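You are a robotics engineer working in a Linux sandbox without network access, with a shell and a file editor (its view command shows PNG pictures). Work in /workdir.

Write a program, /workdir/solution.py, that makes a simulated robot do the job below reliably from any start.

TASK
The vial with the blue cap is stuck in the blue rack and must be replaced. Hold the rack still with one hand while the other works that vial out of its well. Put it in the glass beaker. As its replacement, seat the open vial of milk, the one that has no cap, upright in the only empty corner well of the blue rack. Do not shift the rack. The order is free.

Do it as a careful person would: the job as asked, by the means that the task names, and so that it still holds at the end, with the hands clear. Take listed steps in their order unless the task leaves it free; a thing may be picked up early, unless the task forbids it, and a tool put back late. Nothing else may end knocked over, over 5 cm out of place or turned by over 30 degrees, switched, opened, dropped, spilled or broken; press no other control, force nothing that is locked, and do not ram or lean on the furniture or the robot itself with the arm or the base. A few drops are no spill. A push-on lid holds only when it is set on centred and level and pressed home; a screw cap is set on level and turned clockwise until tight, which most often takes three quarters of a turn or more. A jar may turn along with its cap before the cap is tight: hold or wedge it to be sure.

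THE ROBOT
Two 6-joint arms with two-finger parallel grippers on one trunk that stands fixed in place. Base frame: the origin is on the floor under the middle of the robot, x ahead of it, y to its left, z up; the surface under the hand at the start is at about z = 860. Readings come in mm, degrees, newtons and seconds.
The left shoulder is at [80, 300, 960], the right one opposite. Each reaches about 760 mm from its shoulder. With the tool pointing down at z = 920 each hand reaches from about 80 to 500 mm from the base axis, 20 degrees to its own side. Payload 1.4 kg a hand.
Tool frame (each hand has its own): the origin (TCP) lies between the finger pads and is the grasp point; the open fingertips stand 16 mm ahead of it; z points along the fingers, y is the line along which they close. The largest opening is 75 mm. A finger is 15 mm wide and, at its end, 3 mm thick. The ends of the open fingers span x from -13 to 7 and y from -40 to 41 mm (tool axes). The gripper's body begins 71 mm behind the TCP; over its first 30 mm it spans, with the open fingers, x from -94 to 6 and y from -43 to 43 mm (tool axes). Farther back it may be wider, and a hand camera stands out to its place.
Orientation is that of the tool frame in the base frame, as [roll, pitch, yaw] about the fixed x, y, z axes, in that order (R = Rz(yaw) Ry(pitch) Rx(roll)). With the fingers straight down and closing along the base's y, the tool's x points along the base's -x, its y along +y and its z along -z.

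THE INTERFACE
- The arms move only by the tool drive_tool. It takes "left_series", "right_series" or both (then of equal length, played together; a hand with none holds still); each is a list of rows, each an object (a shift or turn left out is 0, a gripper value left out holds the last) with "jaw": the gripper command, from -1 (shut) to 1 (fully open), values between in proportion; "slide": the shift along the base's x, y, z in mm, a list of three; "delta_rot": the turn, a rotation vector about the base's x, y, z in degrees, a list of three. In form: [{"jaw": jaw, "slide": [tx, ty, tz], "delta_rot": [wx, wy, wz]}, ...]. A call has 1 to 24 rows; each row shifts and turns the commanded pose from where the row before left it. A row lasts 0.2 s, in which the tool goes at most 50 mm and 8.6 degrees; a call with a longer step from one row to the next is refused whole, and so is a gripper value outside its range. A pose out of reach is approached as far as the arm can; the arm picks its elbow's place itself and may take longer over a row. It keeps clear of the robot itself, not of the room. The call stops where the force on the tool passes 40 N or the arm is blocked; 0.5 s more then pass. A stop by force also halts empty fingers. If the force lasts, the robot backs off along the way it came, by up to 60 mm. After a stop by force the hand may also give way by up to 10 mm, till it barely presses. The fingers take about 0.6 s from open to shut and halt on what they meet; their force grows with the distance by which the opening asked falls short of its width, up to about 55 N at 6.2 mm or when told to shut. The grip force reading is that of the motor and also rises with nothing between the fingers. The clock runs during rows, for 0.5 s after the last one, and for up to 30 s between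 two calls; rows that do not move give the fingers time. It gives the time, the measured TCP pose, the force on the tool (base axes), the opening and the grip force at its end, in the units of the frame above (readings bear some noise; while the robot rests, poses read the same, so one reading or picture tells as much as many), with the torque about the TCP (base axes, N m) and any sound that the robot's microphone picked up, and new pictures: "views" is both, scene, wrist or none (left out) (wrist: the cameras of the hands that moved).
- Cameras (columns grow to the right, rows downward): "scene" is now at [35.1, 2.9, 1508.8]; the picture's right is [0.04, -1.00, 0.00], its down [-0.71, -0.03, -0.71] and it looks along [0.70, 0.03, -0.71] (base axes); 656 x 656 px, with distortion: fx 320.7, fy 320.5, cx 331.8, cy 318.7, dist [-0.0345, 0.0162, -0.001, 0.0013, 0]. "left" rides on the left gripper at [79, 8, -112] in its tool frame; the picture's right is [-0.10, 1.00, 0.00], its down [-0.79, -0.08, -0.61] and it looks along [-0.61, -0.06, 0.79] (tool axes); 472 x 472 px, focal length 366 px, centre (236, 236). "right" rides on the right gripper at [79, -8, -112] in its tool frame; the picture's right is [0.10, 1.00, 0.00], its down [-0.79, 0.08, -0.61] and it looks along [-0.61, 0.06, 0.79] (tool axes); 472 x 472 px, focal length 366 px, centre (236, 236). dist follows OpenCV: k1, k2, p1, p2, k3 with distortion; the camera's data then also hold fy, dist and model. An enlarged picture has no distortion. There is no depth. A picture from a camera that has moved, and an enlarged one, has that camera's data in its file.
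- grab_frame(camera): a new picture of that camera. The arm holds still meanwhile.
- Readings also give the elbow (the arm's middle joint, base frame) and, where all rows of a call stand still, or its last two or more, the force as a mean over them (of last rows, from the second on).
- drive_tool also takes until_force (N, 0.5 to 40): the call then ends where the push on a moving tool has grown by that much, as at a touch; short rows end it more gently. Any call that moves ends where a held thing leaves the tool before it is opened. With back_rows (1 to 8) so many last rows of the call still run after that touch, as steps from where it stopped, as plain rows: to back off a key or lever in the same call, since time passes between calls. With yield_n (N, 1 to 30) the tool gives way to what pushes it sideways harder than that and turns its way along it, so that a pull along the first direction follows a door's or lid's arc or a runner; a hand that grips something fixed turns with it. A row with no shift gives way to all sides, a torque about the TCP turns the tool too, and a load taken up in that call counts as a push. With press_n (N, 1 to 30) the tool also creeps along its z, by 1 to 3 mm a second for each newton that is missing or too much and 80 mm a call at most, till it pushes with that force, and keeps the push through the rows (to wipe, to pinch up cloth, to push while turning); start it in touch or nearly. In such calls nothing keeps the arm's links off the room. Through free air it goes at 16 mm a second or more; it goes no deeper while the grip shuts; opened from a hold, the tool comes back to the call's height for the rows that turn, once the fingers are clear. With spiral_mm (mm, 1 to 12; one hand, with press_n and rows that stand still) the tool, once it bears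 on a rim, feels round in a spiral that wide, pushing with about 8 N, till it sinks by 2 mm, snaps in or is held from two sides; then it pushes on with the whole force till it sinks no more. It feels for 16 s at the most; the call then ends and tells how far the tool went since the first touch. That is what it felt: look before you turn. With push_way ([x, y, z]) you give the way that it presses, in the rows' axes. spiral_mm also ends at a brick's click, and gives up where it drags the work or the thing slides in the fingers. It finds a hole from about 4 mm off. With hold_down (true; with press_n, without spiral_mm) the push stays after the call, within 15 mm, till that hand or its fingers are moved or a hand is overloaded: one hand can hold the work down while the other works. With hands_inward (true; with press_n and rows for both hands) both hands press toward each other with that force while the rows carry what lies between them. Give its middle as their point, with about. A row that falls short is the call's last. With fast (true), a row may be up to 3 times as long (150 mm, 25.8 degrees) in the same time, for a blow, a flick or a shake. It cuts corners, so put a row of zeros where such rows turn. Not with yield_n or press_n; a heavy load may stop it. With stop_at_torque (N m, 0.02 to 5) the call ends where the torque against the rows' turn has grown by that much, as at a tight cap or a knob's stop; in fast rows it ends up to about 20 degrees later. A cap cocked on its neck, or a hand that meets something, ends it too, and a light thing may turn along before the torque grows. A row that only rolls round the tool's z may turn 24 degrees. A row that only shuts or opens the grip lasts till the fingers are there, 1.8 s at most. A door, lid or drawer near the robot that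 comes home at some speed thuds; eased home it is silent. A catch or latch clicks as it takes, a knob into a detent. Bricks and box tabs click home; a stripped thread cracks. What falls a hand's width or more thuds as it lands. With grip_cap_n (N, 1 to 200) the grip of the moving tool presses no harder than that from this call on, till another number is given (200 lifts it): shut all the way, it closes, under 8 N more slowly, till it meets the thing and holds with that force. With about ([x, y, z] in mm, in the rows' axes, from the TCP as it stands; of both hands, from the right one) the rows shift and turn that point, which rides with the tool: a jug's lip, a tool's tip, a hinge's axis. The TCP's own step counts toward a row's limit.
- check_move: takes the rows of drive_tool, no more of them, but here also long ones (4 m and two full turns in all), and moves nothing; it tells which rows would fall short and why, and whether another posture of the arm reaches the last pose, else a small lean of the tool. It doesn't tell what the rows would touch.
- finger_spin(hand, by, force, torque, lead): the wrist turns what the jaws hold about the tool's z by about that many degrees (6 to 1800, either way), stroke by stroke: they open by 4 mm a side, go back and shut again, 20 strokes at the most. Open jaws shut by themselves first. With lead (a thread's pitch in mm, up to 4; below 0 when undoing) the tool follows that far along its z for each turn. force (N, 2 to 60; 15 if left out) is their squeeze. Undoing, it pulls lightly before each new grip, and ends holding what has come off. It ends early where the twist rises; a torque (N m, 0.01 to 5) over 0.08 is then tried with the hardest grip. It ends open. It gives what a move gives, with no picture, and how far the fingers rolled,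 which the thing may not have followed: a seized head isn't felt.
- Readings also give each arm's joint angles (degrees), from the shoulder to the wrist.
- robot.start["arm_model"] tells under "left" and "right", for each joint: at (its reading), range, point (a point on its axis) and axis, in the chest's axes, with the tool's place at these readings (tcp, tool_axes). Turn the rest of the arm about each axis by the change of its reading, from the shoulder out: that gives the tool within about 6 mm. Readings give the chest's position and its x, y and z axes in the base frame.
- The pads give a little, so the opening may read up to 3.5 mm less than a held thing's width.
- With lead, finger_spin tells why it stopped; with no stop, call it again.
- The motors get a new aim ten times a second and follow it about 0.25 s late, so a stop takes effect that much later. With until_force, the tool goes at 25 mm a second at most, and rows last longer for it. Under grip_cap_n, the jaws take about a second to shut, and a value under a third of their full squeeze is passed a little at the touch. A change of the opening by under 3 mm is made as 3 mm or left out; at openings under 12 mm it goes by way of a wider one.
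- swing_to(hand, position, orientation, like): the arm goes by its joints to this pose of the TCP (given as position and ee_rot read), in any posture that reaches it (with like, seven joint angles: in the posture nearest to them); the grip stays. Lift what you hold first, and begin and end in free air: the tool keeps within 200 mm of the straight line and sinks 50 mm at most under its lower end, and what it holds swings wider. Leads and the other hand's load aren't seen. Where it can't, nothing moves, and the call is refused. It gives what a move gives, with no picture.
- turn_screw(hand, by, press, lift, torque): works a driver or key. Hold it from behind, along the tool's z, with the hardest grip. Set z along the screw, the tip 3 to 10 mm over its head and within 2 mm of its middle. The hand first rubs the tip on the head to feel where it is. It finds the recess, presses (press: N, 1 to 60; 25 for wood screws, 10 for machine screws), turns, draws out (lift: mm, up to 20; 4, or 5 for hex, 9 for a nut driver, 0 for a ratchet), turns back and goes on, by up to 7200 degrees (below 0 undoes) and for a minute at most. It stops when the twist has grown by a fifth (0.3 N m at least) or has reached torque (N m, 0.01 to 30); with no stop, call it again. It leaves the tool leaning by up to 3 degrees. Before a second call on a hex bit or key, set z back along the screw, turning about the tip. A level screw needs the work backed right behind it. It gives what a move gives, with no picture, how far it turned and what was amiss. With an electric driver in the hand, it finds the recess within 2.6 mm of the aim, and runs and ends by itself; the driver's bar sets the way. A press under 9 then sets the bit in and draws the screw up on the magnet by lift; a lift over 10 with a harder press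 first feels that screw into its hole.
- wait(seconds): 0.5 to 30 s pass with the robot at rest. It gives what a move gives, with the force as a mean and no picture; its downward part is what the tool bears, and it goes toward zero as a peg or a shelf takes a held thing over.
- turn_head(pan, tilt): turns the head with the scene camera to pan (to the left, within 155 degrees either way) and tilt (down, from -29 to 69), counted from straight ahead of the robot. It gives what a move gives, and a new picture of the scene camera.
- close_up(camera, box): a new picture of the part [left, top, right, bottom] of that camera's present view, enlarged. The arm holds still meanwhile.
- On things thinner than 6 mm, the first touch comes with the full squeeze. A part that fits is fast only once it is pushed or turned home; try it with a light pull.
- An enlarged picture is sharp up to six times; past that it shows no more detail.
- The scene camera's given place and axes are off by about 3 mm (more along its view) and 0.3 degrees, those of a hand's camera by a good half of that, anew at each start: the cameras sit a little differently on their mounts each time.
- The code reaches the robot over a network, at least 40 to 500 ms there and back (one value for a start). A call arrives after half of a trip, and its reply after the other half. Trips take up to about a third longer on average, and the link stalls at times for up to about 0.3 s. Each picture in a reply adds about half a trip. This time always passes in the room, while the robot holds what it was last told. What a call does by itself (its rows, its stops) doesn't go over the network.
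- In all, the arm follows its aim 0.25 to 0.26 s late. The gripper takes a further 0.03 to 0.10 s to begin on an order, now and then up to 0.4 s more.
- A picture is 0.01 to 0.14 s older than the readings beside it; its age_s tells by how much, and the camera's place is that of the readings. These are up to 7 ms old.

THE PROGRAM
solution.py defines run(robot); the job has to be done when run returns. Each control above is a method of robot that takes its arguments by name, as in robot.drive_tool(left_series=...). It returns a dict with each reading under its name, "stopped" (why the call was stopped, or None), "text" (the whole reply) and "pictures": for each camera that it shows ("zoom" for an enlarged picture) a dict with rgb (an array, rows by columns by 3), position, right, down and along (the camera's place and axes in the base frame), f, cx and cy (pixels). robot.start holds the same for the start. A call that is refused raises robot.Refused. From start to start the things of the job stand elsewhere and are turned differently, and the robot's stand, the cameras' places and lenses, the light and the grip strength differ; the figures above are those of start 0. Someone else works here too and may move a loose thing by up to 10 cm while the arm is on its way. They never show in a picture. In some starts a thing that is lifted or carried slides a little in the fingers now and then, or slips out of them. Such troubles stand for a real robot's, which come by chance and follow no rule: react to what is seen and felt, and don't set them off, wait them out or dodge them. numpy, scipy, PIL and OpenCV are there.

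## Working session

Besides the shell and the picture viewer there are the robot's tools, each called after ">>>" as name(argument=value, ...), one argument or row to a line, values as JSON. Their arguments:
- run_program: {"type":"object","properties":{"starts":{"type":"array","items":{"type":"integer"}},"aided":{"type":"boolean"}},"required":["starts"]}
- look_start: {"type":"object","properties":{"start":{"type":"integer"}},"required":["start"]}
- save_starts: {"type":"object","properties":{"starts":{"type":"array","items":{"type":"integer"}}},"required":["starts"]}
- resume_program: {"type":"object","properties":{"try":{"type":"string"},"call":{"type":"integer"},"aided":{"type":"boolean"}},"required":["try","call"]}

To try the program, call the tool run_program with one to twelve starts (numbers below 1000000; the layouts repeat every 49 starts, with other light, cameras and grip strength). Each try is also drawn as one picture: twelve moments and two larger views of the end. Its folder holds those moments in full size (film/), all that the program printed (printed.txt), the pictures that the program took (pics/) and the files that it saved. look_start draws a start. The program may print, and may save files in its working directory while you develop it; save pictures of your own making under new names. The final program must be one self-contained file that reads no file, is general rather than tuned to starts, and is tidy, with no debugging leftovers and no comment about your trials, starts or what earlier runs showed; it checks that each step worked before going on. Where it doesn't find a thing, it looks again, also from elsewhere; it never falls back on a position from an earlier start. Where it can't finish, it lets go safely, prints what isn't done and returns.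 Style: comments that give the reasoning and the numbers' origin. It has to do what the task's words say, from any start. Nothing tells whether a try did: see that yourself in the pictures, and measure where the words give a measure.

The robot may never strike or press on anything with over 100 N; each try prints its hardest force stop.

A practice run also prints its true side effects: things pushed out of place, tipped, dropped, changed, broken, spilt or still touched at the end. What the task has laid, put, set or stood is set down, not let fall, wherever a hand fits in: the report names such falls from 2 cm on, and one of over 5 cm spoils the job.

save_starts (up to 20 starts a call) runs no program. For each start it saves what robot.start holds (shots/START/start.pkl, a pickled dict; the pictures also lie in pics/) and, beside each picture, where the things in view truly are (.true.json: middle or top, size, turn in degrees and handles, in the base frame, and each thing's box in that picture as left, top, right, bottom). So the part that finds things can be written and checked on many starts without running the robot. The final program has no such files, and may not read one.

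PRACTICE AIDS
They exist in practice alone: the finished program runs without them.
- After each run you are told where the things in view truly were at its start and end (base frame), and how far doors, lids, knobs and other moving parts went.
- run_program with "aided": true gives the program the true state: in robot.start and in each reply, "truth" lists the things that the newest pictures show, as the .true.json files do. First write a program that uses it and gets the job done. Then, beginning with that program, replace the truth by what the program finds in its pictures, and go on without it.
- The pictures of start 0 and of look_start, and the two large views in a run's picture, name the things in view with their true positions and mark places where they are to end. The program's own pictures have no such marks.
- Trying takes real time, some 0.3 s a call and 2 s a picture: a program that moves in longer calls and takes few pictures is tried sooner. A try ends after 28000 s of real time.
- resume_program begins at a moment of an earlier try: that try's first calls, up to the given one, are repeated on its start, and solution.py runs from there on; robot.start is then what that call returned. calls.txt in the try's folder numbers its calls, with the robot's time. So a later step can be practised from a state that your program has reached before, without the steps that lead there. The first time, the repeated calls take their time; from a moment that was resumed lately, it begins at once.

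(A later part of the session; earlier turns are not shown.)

```bash
cd /workdir; cat src/1_geometry.py src/3_plan.py
```

```text
"""Swap the stuck blue-capped vial in the blue rack for the open vial of milk.

The head camera finds the things. The arms' readings are off by millimetres and degrees, so each
hand learns its own error by looking at the rack's grid of wells, and looks again at whatever it is
about to touch. A small planner picks hands and finger angles that reach and stay clear; where one
hand cannot reach both ends of a trip, the vial is stood on the bench for the other hand to take.
Lengths are in mm and angles in degrees, in the base frame, unless said otherwise.
"""
import contextlib
import copy
from collections import namedtuple

import cv2
import numpy as np
from scipy.ndimage import uniform_filter1d
from scipy.spatial.transform import Rotation

# ---------------------------------------------------------------------------------------------
# The things. Sizes are measured on the things themselves; where they stand is always looked up.
# ---------------------------------------------------------------------------------------------
BENCH = 860.0                       # height of the bench top, as the task gives it
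RACK_TOP, WELL_FLOOR = BENCH + 81, BENCH + 25
RACK_HALF = np.array([194.0, 99.0])
PEG_TOP = RACK_TOP + 5              # stacking pegs at the corners and the middle of the long sides
PEGS = np.array([[u, v] for u in (-183, 0, 183) for v in (-89, 89)], float)
FEET = np.array([[u, v] for u in (-186, -156, -20, 20, 156, 186) for v in (-86, 86)], float)   # their ends
PITCH, WELL_R, CHAMFER = 46.0, 19.0, 1.5
WELLS = np.array([[(i - 3.5) * PITCH, (j - 1.5) * PITCH] for i in range(8) for j in range(4)])
CORNERS = (0, 3, 28, 31)            # indices into WELLS
EMPTY, WHITE, BLUE, MILK = range(4)  # what a well holds
VIAL_R, VIAL_H = 17.5, 76.0
CAP_R, CAP_H, CAPPED_H = 21.0, 14.0, 80.0
CAP_TOP = WELL_FLOOR + CAPPED_H
WIDTH = {"blue": 2 * CAP_R, "milk": 2 * VIAL_R}     # of the two vials, where they are gripped
BEAKER_R, BEAKER_RIM, BEAKER_FLOOR = 35.0, BENCH + 95, BENCH + 3

# ---------------------------------------------------------------------------------------------
# The arms: link lengths from robot.start["arm_model"], outlines from the task and the cameras.
# Joints here are: swing, shoulder (0 = up), elbow (0 = straight), wrist pitch, wrist yaw, roll.
# ---------------------------------------------------------------------------------------------
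SIDE = {"left": 1, "right": -1}
OTHER = {"left": "right", "right": "left"}
SHOULDER_OUT, UPPER_ARM, FOREARM, WRIST = 20.0, 264.0, 252.2, 74.0
WRIST_TO_TCP = np.array([43.9, 0.0, 166.4])     # tool axes
JOINT_LOW = np.array([-140, -80, 0, -66, -80, -110.0])   # the stops, less 8 degrees to spare
JOINT_HIGH = np.array([140, 110, 150, 94, 80, 110.0])
JOINT_STIFFNESS = np.array([80, 80, 80, 10, 10, 10.0])   # N m per radian, measured
CAMERA = np.array([79.0, 0.0, -112.0])          # a hand's camera in tool axes, as the task gives it
FULL_GAP = 75.0
UP = np.array([0.0, 0.0, 1.0])

# Balls (x, y, z, radius) that cover the hand, in tool axes. A finger's y counts from its pad.
FINGER_BALLS = np.array([[6, 2, 15, 1], [-4.5, 1.5, 14.5, 1.5], [6, 3.3, 9, 1], [6, 4.3, 4, 1], [6, 5.2, -1, 1],
                         [6, 6.2, -6, 1], [-17, 3, 0, 3], [3, 4.5, -12, 4], [2, 5, -20, 5], [-33, 5, -20, 5],
                         [-1, 8, -38, 8], [-52, 8, -42, 8], [-5, 12, -58, 12], [-45, 12, -58, 12],
                         [-85, 12, -58, 12]], float)
BODY_BALLS = np.array([[x, y, -77, 13] for x in (-7, -44, -81) for y in (-40, 0, 40)]
                      + [[-44, 0, z, 30] for z in (-110, -140, -170)] + [[-100, 0, -166, 32]]
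                      + [[50, 0, -123, 6], [87, 0, -122, 14]], float)      # ends with the camera
ARM_BALL_R = 38.0


def turn(axis, degrees):
    """Rotation matrices about base axis 0, 1 or 2, for any array of angles."""
    a = np.radians(degrees)
    R = np.zeros(np.shape(a) + (3, 3))
    i, j = (axis + 1) % 3, (axis + 2) % 3
    R[..., axis, axis] = 1
    R[..., i, i] = R[..., j, j] = np.cos(a)
    R[..., j, i], R[..., i, j] = np.sin(a), -np.sin(a)
    return R


def from_rotvec(degrees):
    return Rotation.from_rotvec(degrees, degrees=True).as_matrix()


def to_rotvec(R):
    return Rotation.from_matrix(R).as_rotvec(degrees=True)


def vec(*parts):
    """Stack scalars or arrays into vectors along a new last axis."""
    return np.stack(np.broadcast_arrays(*parts), -1).astype(float)


def apply(R, v):
    return (R @ np.asarray(v)[..., None])[..., 0]


def length(v):
    return np.sqrt((np.asarray(v) ** 2).sum(-1))


def at_height(xy, z):
    xy = np.asarray(xy)
    return vec(xy[..., 0], xy[..., 1], z)


def circle(n, radius=1.0):
    a = np.arange(n) * 2 * np.pi / n
    return radius * vec(np.cos(a), np.sin(a))


def tool_axes(heading, tilt):
    """Fingers tilted from straight down toward a heading, closing along a level line."""
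    return turn(2, heading) @ turn(1, 180.0 - np.asarray(tilt))


def shoulder(hand):
    return np.array([60.0, 300.0 * SIDE[hand], 960.0])


def bearing(hand, point):
    d = np.asarray(point)[..., :2] - shoulder(hand)[:2]
    return np.degrees(np.arctan2(d[..., 1], d[..., 0]))


def joints_for(hand, p, R):
    """Joint angles for tool poses, and how many mm of reach are left (below 0: out of reach)."""
    wrist = p - apply(R, WRIST_TO_TCP) - shoulder(hand)
    swing = np.degrees(np.arctan2(wrist[..., 1], wrist[..., 0]))
    local = turn(2, -swing) @ R
    pitch = np.arctan2(local[..., 0, 2], local[..., 2, 2]) % (2 * np.pi)
    yaw = np.degrees(np.arcsin(np.clip(local[..., 1, 2], -1, 1)))
    roll = np.degrees(np.arctan2(local[..., 1, 0], local[..., 1, 1]))
    out = length(wrist[..., :2]) - SHOULDER_OUT - WRIST * np.sin(pitch)
    up = wrist[..., 2] - WRIST * np.cos(pitch)
    span = np.hypot(out, up)
    elbow = np.arccos(np.clip((span**2 - UPPER_ARM**2 - FOREARM**2) / (2 * UPPER_ARM * FOREARM), -1, 1))
    lift = np.arctan2(out, up) - np.arctan2(FOREARM * np.sin(elbow), UPPER_ARM + FOREARM * np.cos(elbow))
    joints = vec(swing, np.degrees(lift), np.degrees(elbow), np.degrees(pitch - lift - elbow), yaw, roll)
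    spare = np.minimum(joints - JOINT_LOW, JOINT_HIGH - joints)[..., [0, 1, 3, 4, 5]].min(-1)
    slack = UPPER_ARM + FOREARM - span
    return joints, np.where(spare < 0, np.minimum(slack, spare), slack)


def chain(hand, joints):
    """Elbow, wrist pitch joint, TCP and tool axes for joint angles."""
    swing, lift, elbow, pitch, yaw, roll = np.moveaxis(joints, -1, 0)
    plane = turn(2, swing)
    points = [shoulder(hand) + SHOULDER_OUT * plane[..., 0]]
    for link, angle in ((UPPER_ARM, lift), (FOREARM, lift + elbow), (WRIST, lift + elbow + pitch)):
        R = plane @ turn(1, angle)
        points.append(points[-1] + link * R[..., 2])
    R = R @ turn(0, -yaw) @ turn(2, roll)
    return points[1], points[2], points[3] + apply(R, WRIST_TO_TCP), R


def pose_at(hand, joints):
    return chain(hand, joints)[2:]


def jacobian(hand, joints):
    """Shift (mm) and turn (degrees) of the tool for one degree at each joint."""
    p, R = pose_at(hand, joints)
    moved, turned = pose_at(hand, joints + 0.01 * np.eye(6))
    return np.hstack([moved - p, to_rotvec(turned @ R.T)]).T / 0.01


def arm_balls(hand, joints, gap):
    """Centres and radii of the balls that cover fingers, hand, camera and forearm."""
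    elbow, wrist, p, R = chain(hand, joints)
    finger = FINGER_BALLS + [0, gap / 2, 0, 0]
    balls = np.vstack([finger, finger * [1, -1, 1, 1], BODY_BALLS])
    balls[-1, 1] = 8 * SIDE[hand]
    arm = np.stack([wrist + share * (elbow - wrist) for share in (0, 0.25, 0.5)], -2)
    centres = p[..., None, :] + balls[:, :3] @ np.swapaxes(R, -1, -2)
    return np.concatenate([centres, arm], -2), np.append(balls[:, 3], [ARM_BALL_R] * 3)


def tip_depth(tilt):
    """How far the fingers' lowest corner hangs below the TCP."""
    return 16 * np.cos(np.radians(tilt)) + 7 * np.sin(np.radians(tilt))


# ---------------------------------------------------------------------------------------------
# Planning: which hand, at what angle, by way of which place on the bench.
# ---------------------------------------------------------------------------------------------
CARRY_HEIGHT = CAP_TOP + 16         # of a carried vial's bottom: over the caps and the beaker
REACH_SLACK = 4.0                   # kept in hand, since a stretched arm sags and reads wrong
OPEN_GAP = 64.0                     # 11 mm a side round a cap, and narrow beside the other hand
FALLS = (4, 9, 14, 16, 18, 22, 28, 35, 42)      # heights over the floor at which the fingers may let go
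RELEASE_GAP = {"blue": 45.0, "milk": 41.0}      # barely open in the beaker, or the fingers would wedge in its rim
STEEPEST = 75.0                     # tilt at which the hand's camera comes down on the rack, with a vial at its top
SWERVES = np.array([-45, -30, -20, -10, 0, 10, 20, 30, 45.0])   # heading, off the arm's own plane
TILTS = np.r_[12:40:4, 40:56:2, 56:85:3.0]

# A place where a vial can stand: its bottom's height there, the height of the rim round it, the
# sideways play for leaning the vial inside that rim, the most lean in it, and whether it is so far
# off that the vial has to be tipped in.
Place = namedtuple("Place", "name xy floor mouth play lean far", defaults=(12.0, False))
# How a vial sits in the hand: fingers tilted against its axis, the axis that far ahead of the TCP,
# its bottom that far below it.
Grip = namedtuple("Grip", "tilt ahead below")
# One hand's trip with a vial; `fall` is how far above the floor the fingers will have to let go.
Trip = namedtuple("Trip", "hand grip source source_heading goal goal_heading fall cost")


def on_bench(name, xy):
    return Place(name, np.array(xy[:2]), BENCH, BENCH, 0.0, 0.0)


class World:
    """What is known of the bench, and how far a hand would stay from it all."""

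    def __init__(self):
        self.rack_xy, self.rack_yaw, self.contents = None, None, None
        self.edge, self.spots = None, None      # the bench's front edge; bare places on it
        self.standing = {}                      # where the beaker and vials on the bench stand
        self.lost = {}                          # where a thing that is missing last was
        self.setbacks = []                      # hand, point and heading of each visit that failed

    def from_rack(self, uv):
        return self.rack_xy + np.asarray(uv) @ turn(2, self.rack_yaw)[:2, :2].T

    def to_rack(self, xy):
        return (np.asarray(xy)[..., :2] - self.rack_xy) @ turn(2, self.rack_yaw)[:2, :2]

    def off_rack(self, xy):
        d = np.abs(self.to_rack(xy)) - RACK_HALF
        return length(np.maximum(d, 0)) + np.minimum(d.max(-1), 0)

    def well(self, index):
        return Place(index, self.from_rack(WELLS[index]), WELL_FLOOR, RACK_TOP, 2.2)

    def far_well(self, index):
        """A vial of 35 mm passes a rim of 38 at any lean below 23 degrees."""
        return self.well(index)._replace(lean=22.0, far=True)

    def beaker(self, xy=None):
        """The beaker as a place; with xy, after noting that it stands there."""
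        if xy is not None:
            self.standing["beaker"] = xy
        return Place("beaker", self.standing["beaker"], BEAKER_FLOOR, BEAKER_RIM, 12.0)

    def clearance(self, centres, radii, skip=()):
        """Least gap between balls and the things, less 2 mm for the fingers and 4 for the rest."""
        posts = [(k, self.from_rack(WELLS[k]), CAP_R, CAP_TOP) for k in np.nonzero(self.contents)[0]]
        posts += [("peg", xy, 3.0, PEG_TOP) for xy in self.from_rack(PEGS)]
        posts += [(name, xy, BEAKER_R, BEAKER_RIM) if name == "beaker" else (name, xy, CAP_R, BENCH + CAPPED_H)
                  for name, xy in self.standing.items()]
        reserve = np.broadcast_to(radii + np.clip(radii / 2, 2, 4), centres.shape[:-1])
        gaps = centres[..., 2] - CAP_TOP - reserve
        low = gaps < 30
        xy, z = centres[low][:, :2], centres[low][:, 2]

        def outside(sideways, above):
            return np.hypot(np.maximum(sideways, 0), np.maximum(above, 0)) + np.minimum(np.maximum(sideways, above), 0)

        nearest = np.minimum(z - BENCH, outside(self.off_rack(xy), z - RACK_TOP))
        for name, centre, radius, top in posts:
            sideways = np.hypot(xy[:, 0] - centre[0], xy[:, 1] - centre[1]) - radius
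            if name == "beaker":                # a wall 2 mm thick: fingertips may dip inside
                nearest = np.minimum(nearest, outside(np.abs(sideways + 0.5) - 1, z - top))
            elif name not in skip:
                nearest = np.minimum(nearest, outside(sideways, z - top))
        gaps[low] = nearest - reserve[low]
        return np.minimum(gaps.min(-1), 30)

    def hidden(self, eyes, points, skip=()):
        """For each eye, which points lie behind the rack or a vial."""
        eyes = eyes[..., None, None, :]
        along = eyes + np.linspace(0.15, 0.85, 8)[:, None] * (points[:, None] - eyes)
        return self.clearance(along, np.zeros(1), skip) < 0

    def strain(self, hand, p, R, gap, skip=()):
        """A cost for tool poses: infinite if out of reach or touching, high if nearly so."""
        joints, slack = joints_for(hand, p, R)
        cost = np.full(slack.shape, np.inf)
        ok = slack >= REACH_SLACK - 0.01
        clear = self.clearance(*arm_balls(hand, joints[ok], gap), skip)
        cost[ok] = np.where(clear < 0, np.inf, 25 * np.exp(-np.abs(clear) / 5) + 25 * np.exp(-slack[ok] / 12))
        return cost


def holding_pose(grip, bottom, heading, lean=0.0):
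    """The tool pose that has the vial's bottom at a point, its top leaning back toward the hand."""
    offset = apply(turn(2, heading) @ turn(1, -np.asarray(lean)), vec(grip.ahead, 0, -np.asarray(grip.below)))
    return bottom - offset, tool_axes(heading, grip.tilt + lean)


def lean_needed(hand, grip, place, heading, z, lost=0.0):
    """The least lean that brings a vial over a place within reach, and the most that fits there."""
    depth = place.mouth - np.asarray(z, float)
    allowed = np.where(depth > 0, np.minimum(np.degrees(np.arctan(place.play / np.clip(depth, 1, VIAL_H))), place.lean),
                       np.minimum(place.lean - 0.5 * depth, 28))
    bottom = at_height(place.xy, z)
    lean = np.zeros(np.broadcast(grip.tilt, heading, z).shape)
    for _ in range(4):      # each degree of lean wins about 3.5 mm of reach
        slack = joints_for(hand, *holding_pose(grip, bottom, heading, lean))[1]
        lean = np.clip(lean + (REACH_SLACK + (0 if place.far else 8) + lost - slack) / 3.5, 0, allowed)
    return lean


def backed_off(p, R, distance, slope=0.6):
    """A pose drawn back from a vial: along the fingers, but by no more than a share of the way back."""
    way = -R[..., 2] * [1, 1, 0]
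    way = way * np.minimum(1, slope / np.maximum(length(way), 1e-6))[..., None]
    return p + np.asarray(distance)[..., None] * at_height(way, np.sqrt(1 - length(way) ** 2)), R


def visit_costs(world, hand, grips, place, falls, gap):
    """For each grip: the best cost, heading and fall for taking or leaving a vial at a place."""
    grip = Grip(*(np.asarray(g)[:, None, None] for g in grips))
    headings = bearing(hand, place.xy) + SWERVES
    heading, skip = headings[:, None], (place.name,)
    falls = np.array(falls, float)
    z = np.concatenate([place.floor + falls, [place.mouth - 12, place.mouth + 6] if place.play else [], [CARRY_HEIGHT]])
    lean = lean_needed(hand, grip, place, heading, z)
    p, R = holding_pose(grip, at_height(place.xy, z), heading, lean)
    n = len(falls)
    low = world.strain(hand, p[:, :, :n], R[:, :, :n], gap, skip)
    way_out = world.strain(hand, *backed_off(p[:, :, :n], R[:, :, :n], 25.0), gap, skip)
    high = world.strain(hand, p[:, :, n:], R[:, :, n:], 2 * CAP_R, skip) + lean[:, :, n:] * np.where(z[n:] < place.mouth + 7, 1.0, 0.1)
    # A fall under 20 mm counts as setting down; beyond that it is only a last resort.
    drop = 0.4 * falls + 4 * (falls > 17) + 25 * (falls > 19)
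    cost = low + way_out / 4 + lean[:, :, :n] + high.max(-1, keepdims=True) + drop + 0.12 * np.abs(SWERVES)[:, None]
    if not place.play:      # on the bench, the hand has only its camera's sight of the vial to go by
        outline = at_height(place.xy + circle(6, VIAL_R + 6), BENCH + 15)
        usable = np.isfinite(cost)
        cost[usable] += 90 * world.hidden((p + R @ CAMERA)[:, :, :n][usable], outline, skip).mean(-1)
    for tried_hand, xy, tried_heading in world.setbacks:
        cost += (tried_hand == hand and length(xy - place.xy) < 15) * (10 + 15 * (np.abs(heading - tried_heading) < 12))
    cost = cost.reshape(len(cost), -1)
    best = cost.argmin(1)
    return cost.min(1), headings[best // n], falls[best % n]


def tipping_costs(world, hand, grips, place):
    """Like visit_costs for a well at the very end of the reach, which the head cannot judge to 10 mm."""
    grip = Grip(*(np.asarray(g)[:, None] for g in grips))
    headings = bearing(hand, place.xy) + SWERVES
    lean = STEEPEST - grip.tilt
    joints, slack = joints_for(hand, *holding_pose(grip, at_height(place.xy, place.mouth), headings, lean))
    clear = world.clearance(*arm_balls(hand, joints, RELEASE_GAP["milk"]), (place.name,))
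    cost = np.where((slack > -12) & (clear > -8) & (lean > 0) & (lean < place.lean), 150 - 6 * slack, np.inf)
    return cost.min(1), headings[cost.argmin(1)], np.full(len(cost), place.mouth - place.floor)


def grip_choices(vial, goal):
    """Grips worth trying, each with a cost for being less sure than a deep, centred one."""
    overlaps, height = ((12, 15), CAPPED_H) if vial == "blue" else ((12, 15) if goal.far else (15, 19, 23, 27), VIAL_H)
    tilt, extra, overlap = (g.ravel() for g in np.meshgrid(TILTS, (0, 4.0), overlaps))
    grips = Grip(tilt, 8 * np.sin(np.radians(tilt)) + extra, height - overlap + tip_depth(tilt))
    # Past 48 degrees the hand's camera no longer sees the vial's bottom and what is under it.
    return grips, extra + 0.6 * (max(overlaps) - overlap) + 3 * np.maximum(15 - overlap, 0) + 0.1 * np.abs(tilt - 30) + 0.7 * np.maximum(tilt - 48, 0)


def plan_routes(world, vial, source, goal, held=None):
    """All ways to bring a vial to its goal, cheapest first: one trip, or two by way of the bench.

    For a vial that is in a hand already, held is that hand and its grip, and there is no source.
    """
    def first(hand):
        if held:
            return Grip(*(np.array([g]) for g in held[1])), np.zeros(1), [None]
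        cost, heading, _ = visit_costs(world, hand, grips, source, [0], OPEN_GAP)
        return grips, grip_cost + cost, heading

    def last(hand, some_grips):
        if goal.far:
            return tipping_costs(world, hand, some_grips, goal)
        return visit_costs(world, hand, some_grips, goal, FALLS, RELEASE_GAP[vial])

    def best_trip(hand, some_grips, start, take, end, leave):
        cost = take[0] + leave[0]
        k = cost.argmin()
        return Trip(hand, Grip(*(g[k] for g in some_grips)), start, take[1][k], end, leave[1][k], leave[2][k], cost[k])

    def shortlist(some_grips, cost, *more):
        """The best grip of each tilt, so that few need to be tried at the many bare places."""
        picks = [min(np.nonzero(some_grips.tilt == t)[0], key=cost.__getitem__) for t in np.unique(some_grips.tilt)]
        picks = np.array([k for k in picks if cost[k] < cost.min() + 25], int)
        return Grip(*(g[picks] for g in some_grips)), [np.asarray(c)[picks] for c in (cost, *more)]

    grips, grip_cost = grip_choices(vial, goal)
    takes = {hand: first(hand) for hand in ([held[0]] if held else SIDE)}
    routes = [[best_trip(hand, some, source, take, goal, last(hand, some))] for hand, (some, *take) in takes.items()]
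    if min(map(route_cost, routes)) > 70:       # a second trip never costs less than this
        givers = {hand: shortlist(*take) for hand, take in takes.items() if np.isfinite(take[1].min())}
        leaves = {hand: last(hand, grips) for hand in SIDE}
        takers = {hand: shortlist(grips, grip_cost + leave[0], *leave[1:]) for hand, leave in leaves.items() if np.isfinite(leave[0].min())}
        for xy in free_spots(world, vial) if givers and takers else ():
            spot = on_bench(vial, xy)
            there = [best_trip(hand, some, source, take, spot, visit_costs(world, hand, some, spot, [0], WIDTH[vial] + 12))
                     for hand, (some, take) in givers.items()]
            onward = [best_trip(hand, some, spot, visit_costs(world, hand, some, spot, [0], OPEN_GAP), goal, leave)
                      for hand, (some, leave) in takers.items()]
            routes += [[trip, min(onward, key=lambda t: t.cost)] for trip in there]
    return sorted((r for r in routes if np.isfinite(route_cost(r))), key=route_cost)


def route_cost(route):
    return sum(trip.cost + 15 for trip in route)


def plan_put_down(world, vial, hand, grip):
    """The place on the bench, and the heading, at which a hand can best stand the vial it holds."""
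    grips = Grip(*(np.array([g]) for g in grip))
    options = [(visit_costs(world, hand, grips, on_bench(vial, xy), [0], WIDTH[vial] + 12), xy) for xy in free_spots(world, vial)]
    (_, heading, _), xy = min(options, key=lambda option: option[0][0][0])
    return on_bench(vial, xy), heading[0]


def free_spots(world, vial):
    """Bare places with room round them, those best in reach of both hands first."""
    spots = world.spots[world.off_rack(world.spots) > 45]
    for name, xy in world.standing.items():
        if name != vial:
            spots = spots[length(spots - xy) > (85 if name == "beaker" else 70)]
    stretch = np.maximum(*(length(spots - shoulder(hand)[:2]) for hand in SIDE))
    chosen = []
    for xy in spots[np.argsort(stretch)]:
        if all(length(xy - c) > 28 for c in chosen):
            chosen.append(xy)
    return chosen[:20]


def pressing_pose(xy, heading, tilt, above=0.0):
    """The tool pose that has the shut fingers' lowest corner over a point of the rack's top."""
    R = tool_axes(heading, tilt)
    return at_height(xy, RACK_TOP + above) - apply(R, [7, 0, 16.0]), R


def plan_hold(world, trip):
    """Where the other hand presses on the rack during a trip's pull: (cost, point, heading, tilt)."""
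    hand = OTHER[trip.hand]
    # The flats between four wells, 24 mm across. Where the rack overhangs the bench's edge, a push
    # outside the feet that stand on the bench would tip it. Its middle is always safe: it stands.
    flats = world.from_rack([[i * PITCH, j * PITCH] for i in range(-3, 4) for j in (-1, 0, 1)])
    feet = world.from_rack(FEET)
    support = cv2.convexHull(np.vstack([feet[feet[:, 0] > world.edge + 4], world.rack_xy + circle(4, 3.0)]).astype(np.float32))
    flats = flats[[cv2.pointPolygonTest(support, tuple(xy), True) > 0 for xy in flats]]
    k, swerve, tilt = (g.ravel() for g in np.meshgrid(np.arange(len(flats)), SWERVES, TILTS))
    xy = flats[k]
    heading = bearing(hand, xy) + swerve
    p, R = pressing_pose(xy, heading, tilt, 7.0)
    cost = world.strain(hand, p, R, 0.0) + world.strain(hand, p + 45 * UP, R, 0.0) / 2
    cost += 0.15 * tilt + 0.6 * np.maximum(tilt - 48, 0) + 0.2 * np.abs(swerve) + 0.06 * length(xy - trip.source.xy)
    picks = np.argsort(cost)[:min(400, np.isfinite(cost).sum())]
    if not len(picks):
        return np.inf, None, None, None

    z = np.array([WELL_FLOOR, WELL_FLOOR + 30, RACK_TOP, CARRY_HEIGHT])
    lean = lean_needed(trip.hand, trip.grip, trip.source, trip.source_heading, z)
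    pull = holding_pose(trip.grip, at_height(trip.source.xy, z), trip.source_heading, lean)
    theirs, their_radii = arm_balls(trip.hand, joints_for(trip.hand, *pull)[0], OPEN_GAP)
    ours, our_radii = arm_balls(hand, joints_for(hand, p[picks], R[picks])[0], 0.0)
    apart = np.min([(length(ours[:, :, None] - balls) - our_radii[:, None] - their_radii).min((1, 2)) for balls in theirs], 0)
    cost = cost[picks] + np.where(apart < 15, np.inf, 90 * np.exp(-np.abs(apart) / 14))
    best = picks[cost.argmin()]
    return cost.min(), xy[best], heading[best], tilt[best]
```

```bash
cd /workdir; cat src/4_arm.py; cat dev/dbg.py; diff -r dev/src_041 src | head -150
```

```text
# ---------------------------------------------------------------------------------------------
# Moving. Poses passed to an Arm are true ones; it turns them into what its motors should read.
# ---------------------------------------------------------------------------------------------
class Trouble(Exception):
    """A step did not work out, but may after a fresh look."""


class Hopeless(Exception):
    """There is no way to go on."""


# A vial in the hand: which one, and its bottom and axis in tool axes.
Load = namedtuple("Load", "vial bottom axis")


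class Link:
    """The robot, and its newest readings."""

    def __init__(self, robot):
        self.robot, self.readings = robot, robot.start
        self.cap_off = False        # by ear: a push-on cap pops as it comes off and snaps as it goes home

    def call(self, control, **arguments):
        try:
            reply = getattr(self.robot, control)(**arguments)
        except self.robot.Refused as refusal:
            raise Trouble(f"{control} was refused: {refusal}") from refusal
        if "left_position" in reply:
            self.readings = reply
        heard = str(reply.get("heard"))
        self.cap_off = "pop" in heard or self.cap_off and "snap" not in heard
        return reply

    def close_up(self, camera, middle, half):
        box = [int(v) for v in (*(middle - half), *(middle + half))]
        return View(self.call("close_up", camera=camera, box=box)["pictures"]["zoom"])


class ReadingError:
    """How an arm's true tool pose differs from the one read, learnt from looks at the rack.

    A Gaussian process: each joint is off by some degrees throughout, by a little more that changes
    with the posture, and by its play; the rack's own place, from the head camera, is off as well.
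    """
    JOINT_PARTS = ((2.0, np.inf), (0.35, 30.0), (0.08, 1.5))    # degrees off; degrees of joint travel it lasts for
    RACK_PART = np.diag([5.0, 5.0, 3.0, 0.2, 0.2, 0.4]) ** 2

    def __init__(self, hand):
        self.hand, self.looks = hand, []

    def covariance(self, first, second):
        (joints_a, slopes_a), (joints_b, slopes_b) = first, second
        apart = length(joints_a - joints_b)
        return sum(size**2 * np.exp(-0.5 * (apart / span) ** 2) for size, span in self.JOINT_PARTS) * slopes_a @ slopes_b.T + self.RACK_PART

    def add(self, joints, information, evidence):
        # Neighbouring rim points err together, so that about a dozen count as one.
        values, vectors = np.linalg.eigh(information)
        scale = np.sqrt(np.maximum(values, 1e-9))
        self.looks.append(((joints, jacobian(self.hand, joints)), (vectors * scale).T / 3.5, vectors.T @ evidence / scale / 3.5))
        self.gram = np.linalg.inv(np.eye(6 * len(self.looks)) + np.block(
            [[A @ self.covariance(a, b) @ B.T for b, B, _ in self.looks] for a, A, _ in self.looks]))

    def at(self, joints):
        """The shift and turn from the read pose to the true one, and their covariance."""
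        here = (joints, jacobian(self.hand, joints))
        spread = self.covariance(here, here)
        if not self.looks:
            return np.zeros(6), spread
        cross = np.hstack([self.covariance(here, b) @ B.T for b, B, _ in self.looks])
        return cross @ self.gram @ np.concatenate([y for _, _, y in self.looks]), spread - cross @ self.gram @ cross.T


class Arm:
    def __init__(self, link, hand, world):
        self.link, self.hand, self.world = link, hand, world
        self.error = ReadingError(hand)
        self.aim = self.read()      # the commanded pose, from which the robot counts each row
        self.gap = FULL_GAP         # the commanded opening
        self.load = None
        self.partner = None         # the other arm
        view, (p, R) = View(link.readings["pictures"][hand]), self.aim
        self.camera = view.placed((view.position - p) @ R, R.T @ view.axes)     # in tool axes

    def reading(self, name):
        return self.link.readings[f"{self.hand}_{name}"]

    def read(self):
        return np.array(self.reading("position"), float), Rotation.from_euler("xyz", self.reading("ee_rot"), degrees=True).as_matrix()

    def joints(self, pose=None):
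        return joints_for(self.hand, *(pose or self.read()))[0]

    def pose(self):
        p, R = self.read()
        error = self.error.at(self.joints())[0]
        return p + error[:3], from_rotvec(error[3:]) @ R

    def as_read(self, p, R):
        """What the motors read when the tool truly has this pose."""
        pose = p, R
        for _ in range(3):
            error = self.error.at(self.joints(pose))[0]
            pose = p - error[:3], from_rotvec(-error[3:]) @ R
        return pose

    def reach_lost(self, p, R):
        """How much nearer to full stretch the motors will take the arm to be at a pose than it seems."""
        return joints_for(self.hand, p, R)[1] - joints_for(self.hand, *self.as_read(p, R))[1]

    def within_reach(self, p, R):
        """A command that is out of reach would fall short by an unknown amount, so shorten it here."""
        joints = self.joints((p, R))
        joints += max(0.0, 6 - joints[2]) * np.array([0, -0.5, 1, -0.5, 0, 0])      # a bend that keeps the arm's line
        return pose_at(self.hand, np.clip(joints, JOINT_LOW - 6, JOINT_HIGH + 6))

    def drive(self, poses, gap=None, rest=0, **options):
        """Command a row to each pose, then some that stand still."""
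        rows, aims = [], [self.aim]
        for pose in poses:
            p, R = self.within_reach(*pose)
            slide, spin = p - aims[-1][0], to_rotvec(R @ aims[-1][1].T)
            parts = int(max(length(slide) / 48, length(spin) / 8.4)) + 1
            for _ in range(parts):
                rows.append({"slide": (slide / parts).tolist(), "delta_rot": (spin / parts).tolist()})
                aims.append((aims[-1][0] + slide / parts, from_rotvec(spin / parts) @ aims[-1][1]))
        rows += [{} for _ in range(max(rest, 1 - len(rows)))]
        if gap is not None:
            self.gap, rows[0]["jaw"] = gap, float(2 * gap / FULL_GAP - 1)
        for first in range(0, len(rows), 24):
            reply = self.link.call("drive_tool", **{f"{self.hand}_series": rows[first:first + 24]}, **options)
            if reply["stopped"]:
                self.aim = self.read()
                break
        else:
            self.aim = aims[-1]
        if self.load and self.reading("finger_gap") < WIDTH[self.load.vial] - 12:      # it has slipped out
            self.world.lost[self.load.vial], self.load = self.held()[0][:2], None
        if reply["stopped"]:
            raise Trouble(f"the {self.hand} hand was stopped: {reply['stopped']}")

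    def shift(self, slide, spin=(0, 0, 0), pace=1.0, **options):
        """Move the command by a step, at a pace in mm a row."""
        rows = min(22, max(3, int(np.ceil(max(length(slide), 2.5 * length(spin)) / pace))))
        p, R = self.aim
        self.drive([(p + s * np.asarray(slide), from_rotvec(s * np.asarray(spin)) @ R) for s in np.arange(1, rows + 1) / rows], **options)

    def lag(self):
        """How far the hand is from its command."""
        return self.read()[0] - self.aim[0]

    def slacken(self):
        """Command the pose that the hand has, so that it neither presses nor jumps on letting go."""
        self.shift(self.lag() - 3 * UP, to_rotvec(self.read()[1] @ self.aim[1].T), pace=6)

    def miss(self, p, R):
        now_p, now_R = self.pose()
        return p - now_p, to_rotvec(R @ now_R.T)

    def settle(self, p, R, within=1.5, tries=5):
        """Creep onto a pose. The joints stick and then overshoot, so ask for part of each miss."""
        for _ in range(tries):
            slide, spin = self.miss(p, R)
            if length(slide) < within and length(spin) < within:
                break
            self.shift(0.65 * slide, 0.65 * spin, pace=max(1.0, length(slide) / 8))
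            if length(self.lag()) > 25:     # in free air, friction and load hold it back by 17 mm at most
                self.slacken()
                raise Trouble(f"the {self.hand} hand met something in its way")

    def push(self, point, force, rows=10, **options):
        """Wind the joints up by what each gives under a force at a point, so that the hand stays put.

        Commanding the point itself into a surface would mostly bend the soft wrist and slide the tip.
        """
        joints, slopes = self.joints(self.aim), jacobian(self.hand, self.joints())
        at_point = slopes[:3] + np.cross(np.radians(slopes[3:].T), point - self.pose()[0]).T
        wind = np.degrees(np.degrees(force @ at_point) / 1000 / JOINT_STIFFNESS)
        # A hand that trails its command by some 90 mm counts as blocked, and the push is dropped.
        wind *= min(1, 70 / length(pose_at(self.hand, joints + wind)[0] - self.read()[0]))
        self.drive([pose_at(self.hand, joints + s * wind) for s in np.arange(1, rows + 1) / rows], **options)

    def balls(self, joints):
        centres, radii = arm_balls(self.hand, joints, max(self.gap, self.reading("finger_gap")))
        if self.load:
            p, R = pose_at(self.hand, joints)
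            vial = p[..., None, :] + (self.load.bottom + np.array([[14.0], [45.0]]) * self.load.axis) @ np.swapaxes(R, -1, -2)
            centres, radii = np.concatenate([centres, vial], -2), np.append(radii, [VIAL_R + 1] * 2)
        return centres, radii

    def clearance(self, joints):
        """How far the arm would be, at these joint angles, from the things and from the other arm."""
        (ours, our_radii), (theirs, their_radii) = self.balls(joints), self.partner.balls(self.partner.joints(self.partner.pose()))
        apart = (length(ours[..., None, :] - theirs) - our_radii[:, None] - their_radii).min((-1, -2))
        return np.minimum(self.world.clearance(ours, our_radii), apart - 10)

    def path(self, p, R):
        """Joint angles that swing to a pose, in an arch as high as it takes to pass over things."""
        start, end = self.joints(self.pose()), self.joints((p, R))
        far = max(length(p - self.pose()[0]) / (24 if self.load else 36), np.abs(end - start).max() / 6)
        share = (1 - np.cos(np.pi * np.linspace(0, 1, int(1.5 * far) + 4))) / 2
        paths = [start + np.outer(share, end - start) + np.outer(arch * np.sqrt(np.sin(np.pi * share).clip(0)), [0, -1, 0, 0.6, 0, 0])
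                 for arch in (0, 2, 4, 7, 11, 16)]
        clear = [self.clearance(path) for path in paths]
        wanted = np.minimum(14, clear[0][0] + share * (clear[0][-1] - clear[0][0]) + 40 * share * (1 - share))
        return paths[np.argmax([min(0, (c - wanted).min() + 1) for c in clear])], share

    def travel(self, p, R, gap=None):
        path, share = self.path(p, R)
        poses = [self.as_read(*pose_at(self.hand, joints)) for joints in path]
        # Begin from the present command rather than the reading, or the first row would jerk.
        slide, spin = self.aim[0] - poses[0][0], to_rotvec(self.aim[1] @ poses[0][1].T)
        self.drive([(q + s * slide, from_rotvec(s * spin) @ Q) for (q, Q), s in zip(poses, 1 - share)][1:], gap=gap)

    def lookouts(self, p, R, points, worth, skip=()):
        """Poses near a given one and above everything, from which the camera sees some points, best first.

        Worth rates a pose by which of the points it shows and by the sine of how steeply it sees them.
        """
        back, up, tilt, swerve = grid((20, 50, 80, 120, 180), (20, 55, 90), (15, 25, 35, 45, 52), (-25, 0, 25)).reshape(-1, 4).T
        heading = np.degrees(np.arctan2(R[1, 2], R[0, 2]))
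        q, Q = p + turn(2, heading)[:, 0] * -back[:, None] + up[:, None] * UP, tool_axes(heading + swerve, tilt)
        joints, slack = joints_for(self.hand, q, Q)
        sight = points - (q + Q @ self.camera.position)[:, None]
        x, y, z = np.moveaxis(sight @ Q @ self.camera.axes, -1, 0)
        shown = (np.abs(x) < 0.55 * z) & (y > -0.55 * z) & (y < 0.1 * z)      # the fingers fill the rest
        shown &= ~self.world.hidden(q + Q @ self.camera.position, points, skip)
        if self.load:
            vial = self.load.bottom + np.outer([0, 25, 50], self.load.axis) - self.camera.position
            ways = sight @ Q / length(sight)[..., None]
            shown &= length(np.cross(ways[..., None, :], vial)).min(-1) > VIAL_R + 4
        score = worth(shown, -sight[..., 2] / length(sight)) - length(joints - self.joints((p, R)))
        centres, radii = self.balls(joints)
        score -= 1000 * ((slack < 12) | (self.clearance(joints) < 18) | ((centres[..., 2] - radii).min(1) < CAP_TOP))
        return [(q[k], Q[k]) for k in np.argsort(-score)[[0, 4, 12]]]

    def view(self):
        """A picture of this hand's camera at rest, its pose as read."""
        return View(self.link.call("drive_tool", views="wrist", **{f"{self.hand}_series": [{}, {}]})["pictures"][self.hand])

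    def corrected(self, view):
        return view.moved(self.error.at(self.joints())[0], self.read()[0])

    def held(self):
        """The bottom and the axis of the vial in the hand, in the base frame."""
        p, R = self.pose()
        return p + R @ self.load.bottom, R @ self.load.axis

    def grip(self):
        """How the vial sits in the hand, in the planner's terms."""
        _, bottom, axis = self.load
        return Grip(np.degrees(np.arctan2(-axis[0], -axis[2])), bottom @ np.cross([0, 1, 0], axis), -bottom @ axis)

    def inspect_load(self):
        """Measure in a close-up how the vial sits in the fingers: it may have slid."""
        (vial, bottom, axis), (p, R) = self.load, self.pose()
        radius, height, angle, _ = edge_points(vial)
        pixels = self.camera.pixels(on_vial(self.camera.position, bottom[None], axis, radius + 10, height - 10 * (height < 7), angle)[0])
        half = min(np.ptp(pixels, axis=0).max(), len(self.camera.rgb)) / 2
        middle = np.clip((pixels.min(0) + pixels.max(0)) / 2, half, len(self.camera.rgb) - half)
        bottom, axis, clarity = fit_vial(self.corrected(self.link.close_up(self.hand, middle, half)), vial, *self.held(), 6, 6)
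        if clarity > CLEAR:
            self.load = Load(vial, (bottom - p) @ R, axis @ R)

    def learn(self, view):
        """Learn the reading's error from the wells in a picture. Gives how many rim points matched."""
        pivot, joints = self.read()[0], self.joints()
        expected, spread = self.error.at(joints)
        expecting, prior = view.moved(expected, pivot), np.linalg.inv(9 * spread)
        guesses = [np.zeros(6)]
        if np.trace(spread[:3, :3]) > 5**2:
            guesses += rack_guesses(expecting, self.world, pivot + expected[:3])
        fits = [fit_rack(expecting, self.world, pivot + expected[:3], guess, prior) for guess in guesses]
        step, information, evidence, matched = max(fits, key=lambda fit: fit[3])
        if matched < 30 or step @ prior @ step > 9:
            return 0
        self.error.add(joints, information, evidence + information @ expected)
        return matched


"""debug helpers: load the program's parts and log each call"""
import glob,pickle,sys
for f in sorted(glob.glob('/workdir/src/*.py')): exec(compile(open(f).read(),f,'exec'))
np.set_printoptions(precision=1,suppress=True,linewidth=220)
LOG=[];TRUTH={};JOB=[];SHOTS=[];LAST={}
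_call=Link.call
def call(self,control,**kw):
    r=_call(self,control,**kw); LOG.append(control); note_truth(r)
    for k,p in (r.get('pictures') or {}).items(): LAST['picture']=p
    if r.get('stopped'): print('!! %d STOPPED'%len(LOG),r['stopped'])
    for l in r['text'].splitlines():
        if 'sound' in l.lower() or 'heard' in l.lower(): print('!! %d'%len(LOG),l)
    return r
Link.call=call
def to_mine(c):
    w=JOB[0].world; k=TRUTH['rack0']
    if 'off' not in TRUTH: TRUTH['off']=w.rack_xy-k['centre'][:2]
    return at_height(np.array(c[:2])+TRUTH['off'],c[2])
def note_truth(r):
    T=r.get('truth',[]) or []
    for x in T:
        if x['name']=='sample rack':
            TRUTH.setdefault('rack0',x)
            if (x['centre'],x['yaw'])!=(TRUTH.get('rack',x)['centre'],TRUTH.get('rack',x)['yaw']): print('!! %d rack moved'%len(LOG),np.subtract(x['centre'],TRUTH['rack0']['centre']),x['yaw']-TRUTH['rack0']['yaw'])
            TRUTH['rack']=x
        if x['name']=='lab beaker':
            if length(np.subtract(x['centre'],TRUTH.get('beaker',x)['centre']))>2: print('!! %d beaker moved'%len(LOG),np.subtract(x['centre'],TRUTH['beaker']['centre']))
            TRUTH['beaker']=x
    if T: TRUTH['now']=T
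def truths():
    if 'rack0' not in TRUTH or JOB[0].world.rack_xy is None: return ''
    o=[]
    for x in TRUTH['now']:
        if x['name']=='spare vial': o.append('vial%s t%d'%(to_mine(x['centre'])-[0,0,38],x['tilt']))
        if x['name']=='lab beaker': o.append('beaker%s'%to_mine(x['centre'])[:2])
    return 'TRUE '+' '.join(o)
_drive=Arm.drive
def drive(self,poses,gap=None,rest=0,**o):
    try: _drive(self,poses,gap,rest,**o)
    finally:
        p,R=self.read(); r=self.link.readings; h=self.hand
        print('%3d %5.1f'%(len(LOG),r['time']),h[0].upper(),'%-9s'%caller(),self.pose()[0],('b%s'%self.held()[0] if self.load else ''),'lag',p-self.aim[0],to_rotvec(R@self.aim[1].T),'F',np.round(r[h+'_ft_force']).astype(int),'gap',r[h+'_finger_gap'],round(r[h+'_grasp_force']))
Arm.drive=drive
_learn=Arm.learn
def learn(self,view):
    b=self.error.at(self.joints()); n=_learn(self,view); a=self.error.at(self.joints())
    print('%3d   learn'%len(LOG),self.hand,n,'err',a[0],'change',a[0]-b[0],'sd',np.sqrt(np.diag(b[1])),'->',np.sqrt(np.diag(a[1]))[:3]); return n
Arm.learn=learn
def caller():
    f=sys._getframe(2)
    while ('5_job' not in f.f_code.co_filename or f.f_code.co_name=='steer') and f.f_back: f=f.f_back
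    return f.f_code.co_name[:9]
def shoot(view,who,arm=None,**more):
    w=JOB[0].world; ok='rack0' in TRUTH and w.rack_xy is not None
    SHOTS.append(dict(n=len(LOG),who=who,hand=arm and arm.hand,picture=LAST['picture'],position=view.position,axes=view.axes,pose=arm and arm.pose(),load=arm and arm.load and tuple(arm.load),
        truth=[dict(x,mine=to_mine(x['centre'])) for x in TRUTH['now'] if 'centre' in x] if ok else [],rack=(w.rack_xy,w.rack_yaw,None if w.contents is None else w.contents.copy()),standing=dict(w.standing),**more))
_view=Arm.view
def view(self):
    v=_view(self); shoot(self.corrected(v),caller(),self)
    print('%3d   view'%len(LOG),caller(),truths()); return v
Arm.view=view
_close=Job.close_up
def close_up(self,xy,radius):
    v=_close(self,xy,radius); shoot(v,'head '+sys._getframe(1).f_code.co_name); print('%3d   head'%len(LOG),truths()); return v
Job.close_up=close_up
_fit=fit_vial
def fit_vial(view,vial,bottom,frame,doubt,ld):
    r=_fit(view,vial,bottom,frame,doubt,ld); arm=min(JOB[0].arms.values(),key=lambda a:length(a.pose()[0]-view.position))
    if not SHOTS or SHOTS[-1]['n']!=len(LOG) or 'fit' not in SHOTS[-1]: shoot(view,'fit '+caller(),arm,fit=(vial,bottom,frame,doubt,ld))
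    ts=[x for x in SHOTS[-1]['truth'] if x['name']=='spare vial']; R=arm.pose()[1]; H=turn(2,np.degrees(np.arctan2(R[1,2],R[0,2]))); e=''
    if ts:
        t=min(ts,key=lambda x:length(x['mine']-r[0]-38*r[1])); e='ERR %s tilt %d'%((r[0]+38*r[1]-t['mine'])@H,t['tilt'])
    print('%3d   fit'%len(LOG),vial,r[0],'moved',(r[0]-bottom)@H,'lean',np.degrees(r[1]@H)[:2],'%.2f'%r[2],e); return r
def traced(name,fmt):
    f=globals()[name]
    def g(*a,**k):
        r=f(*a,**k); print('     ' if 'plan' not in name else '%d'%len(LOG)+'>',name,fmt(a,r)); return r
    globals()[name]=g
traced('find_beaker',lambda a,r:'%s %.2f'%r)
traced('find_cap',lambda a,r:'%s %.2f'%r)
traced('plan_hold',lambda a,r:'c%.0f %s t%s'%(r[0],a[0].to_rack(r[1]) if r[1] is not None else None,r[3]))
traced('find_milk',lambda a,r:'%s %.2f'%r)
def fmt_route(r): return ' > '.join('%s t%d a%d b%d s%+d/%+d f%d c%d'%(t.hand[0].upper(),t.grip.tilt,t.grip.ahead,t.grip.below,round(t.source_heading-bearing(t.hand,t.source.xy)) if t.source else 0,round(t.goal_heading-bearing(t.hand,t.goal.xy)),t.fall,t.cost) for t in r)
traced('plan_routes',lambda a,r:fmt_route(r[0]) if r else 'NONE')
_init=Job.__init__
def init(self,robot): _init(self,robot); JOB[:]=[self]; note_truth(robot.start)
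Job.__init__=init
_run=run
def run(robot):
    import io,contextlib,traceback
    buf=io.StringIO()
    with contextlib.redirect_stdout(buf):
        try: _run(robot)
        except Exception: traceback.print_exc(file=buf)
    open('trace.txt','w').write(buf.getvalue()); pickle.dump(SHOTS,open('shots.pkl','wb'))
    print('\n'.join(l[:150] for l in buf.getvalue().splitlines() if not (l[:3].strip().isdigit() and l[3]==' ' or l[:4]=='    ')))
_rims=find_rims
def find_rims(*a):
    for r in _rims(*a):
        if len(a)>3: print('      rim %s %.2f'%r)
        yield r
diff -r dev/src_041/3_plan.py src/3_plan.py
8a9
> STEEPEST = 75.0                     # tilt at which the hand's camera comes down on the rack, with a vial at its top
12,14c13,16
< # A place where a vial can stand: its bottom's height there, the height of the rim round it, and
< # how much sideways play there is for leaning the vial inside that rim.
< Place = namedtuple("Place", "name xy floor mouth play")
---
> # A place where a vial can stand: its bottom's height there, the height of the rim round it, the
> # sideways play for leaning the vial inside that rim, the most lean in it, and whether it is so far
> # off that the vial has to be tipped in.
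> Place = namedtuple("Place", "name xy floor mouth play lean far", defaults=(12.0, False))
23c25
<     return Place(name, np.array(xy[:2]), BENCH, BENCH, 0.0)
---
>     return Place(name, np.array(xy[:2]), BENCH, BENCH, 0.0, 0.0)
48a51,54
>     def far_well(self, index):
>         """A vial of 35 mm passes a rim of 38 at any lean below 23 degrees."""
>         return self.well(index)._replace(lean=22.0, far=True)
> 
104,106c110,111
<     at_mouth = 12.0 if place.play else 0.0
<     allowed = np.where(depth > 0, np.minimum(np.degrees(np.arctan(place.play / np.clip(depth, 1, VIAL_H))), at_mouth),
<                        np.minimum(at_mouth - 0.5 * depth, 28))
---
>     allowed = np.where(depth > 0, np.minimum(np.degrees(np.arctan(place.play / np.clip(depth, 1, VIAL_H))), place.lean),
>                        np.minimum(place.lean - 0.5 * depth, 28))
111c116
<         lean = np.clip(lean + (REACH_SLACK + 8 + lost - slack) / 3.5, 0, allowed)
---
>         lean = np.clip(lean + (REACH_SLACK + (0 if place.far else 8) + lost - slack) / 3.5, 0, allowed)
149c154,165
< def grip_choices(vial):
---
> def tipping_costs(world, hand, grips, place):
>     """Like visit_costs for a well at the very end of the reach, which the head cannot judge to 10 mm."""
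>     grip = Grip(*(np.asarray(g)[:, None] for g in grips))
>     headings = bearing(hand, place.xy) + SWERVES
>     lean = STEEPEST - grip.tilt
>     joints, slack = joints_for(hand, *holding_pose(grip, at_height(place.xy, place.mouth), headings, lean))
>     clear = world.clearance(*arm_balls(hand, joints, RELEASE_GAP["milk"]), (place.name,))
>     cost = np.where((slack > -12) & (clear > -8) & (lean > 0) & (lean < place.lean), 150 - 6 * slack, np.inf)
>     return cost.min(1), headings[cost.argmin(1)], np.full(len(cost), place.mouth - place.floor)
> 
> 
> def grip_choices(vial, goal):
151c167
<     overlaps, height = ((12, 15), CAPPED_H) if vial == "blue" else ((15, 19, 23, 27), VIAL_H)
---
>     overlaps, height = ((12, 15), CAPPED_H) if vial == "blue" else ((12, 15) if goal.far else (15, 19, 23, 27), VIAL_H)
169a186,187
>         if goal.far:
>             return tipping_costs(world, hand, some_grips, goal)
183c201
<     grips, grip_cost = grip_choices(vial)
---
>     grips, grip_cost = grip_choices(vial, goal)
diff -r dev/src_041/4_arm.py src/4_arm.py
107,109c107,109
<     def reach_lost(self):
<         """How much nearer the motors take the arm to be to full stretch than it truly is."""
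<         return joints_for(self.hand, *self.pose())[1] - joints_for(self.hand, *self.read())[1]
---
>     def reach_lost(self, p, R):
>         """How much nearer to full stretch the motors will take the arm to be at a pose than it seems."""
>         return joints_for(self.hand, p, R)[1] - joints_for(self.hand, *self.as_read(p, R))[1]
diff -r dev/src_041/5_job.py src/5_job.py
7a8
> ORDER = ('milk', 'blue')  #DBG
223c224,225
<         R = tool_axes(heading, grip.tilt + lean_needed(arm.hand, grip, place, heading, z, np.clip(arm.reach_lost(), -4, 12)))
---
>         lost = arm.reach_lost(*holding_pose(grip, at_height(place.xy, z), heading, lean_needed(arm.hand, grip, place, heading, z)))
>         R = tool_axes(heading, grip.tilt + lean_needed(arm.hand, grip, place, heading, z, lost))
418a421,441
>     def tip_in(self, arm, place, heading):
>         self.calibrate(arm, *self.over(arm, place, heading, CARRY_HEIGHT))
>         arm.inspect_load()
>         arm.travel(*self.over(arm, place, heading, CARRY_HEIGHT))
>         arm.view()  #DBG
>         arm.inspect_load()
>         arm.settle(*self.over(arm, place, heading, RACK_TOP + 24), within=3)
>         arm.view()  #DBG
>         arm.inspect_load()
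>         print(arm.grip(), place.xy, arm.reach_lost(*arm.pose()), arm.joints())  #DBG
>         arm.settle(*self.over(arm, place, heading, RACK_TOP + 12), within=1.5)
>         arm.view()  #DBG
>         arm.inspect_load()
>         self.lower(arm, place, heading, RACK_TOP - 2, 4)
>         arm.view()  #DBG
>         print(arm.grip(), place.xy, arm.reach_lost(*arm.pose()), arm.joints())  #DBG
>         arm.load = None
>         arm.drive([], gap=RELEASE_GAP["milk"], rest=3)
>         arm.view()  #DBG
>         raise SystemError  #DBG
> 
425a449,450
>         if not routes and vial == "milk":
>             routes = plan_routes(self.world, vial, source, self.world.far_well(self.corner), held)
466a492
>         leave = self.tip_in if trip.goal.far else leave
491c517
<             for vial in ("blue", "milk"):
---
>             for vial in ORDER:
```

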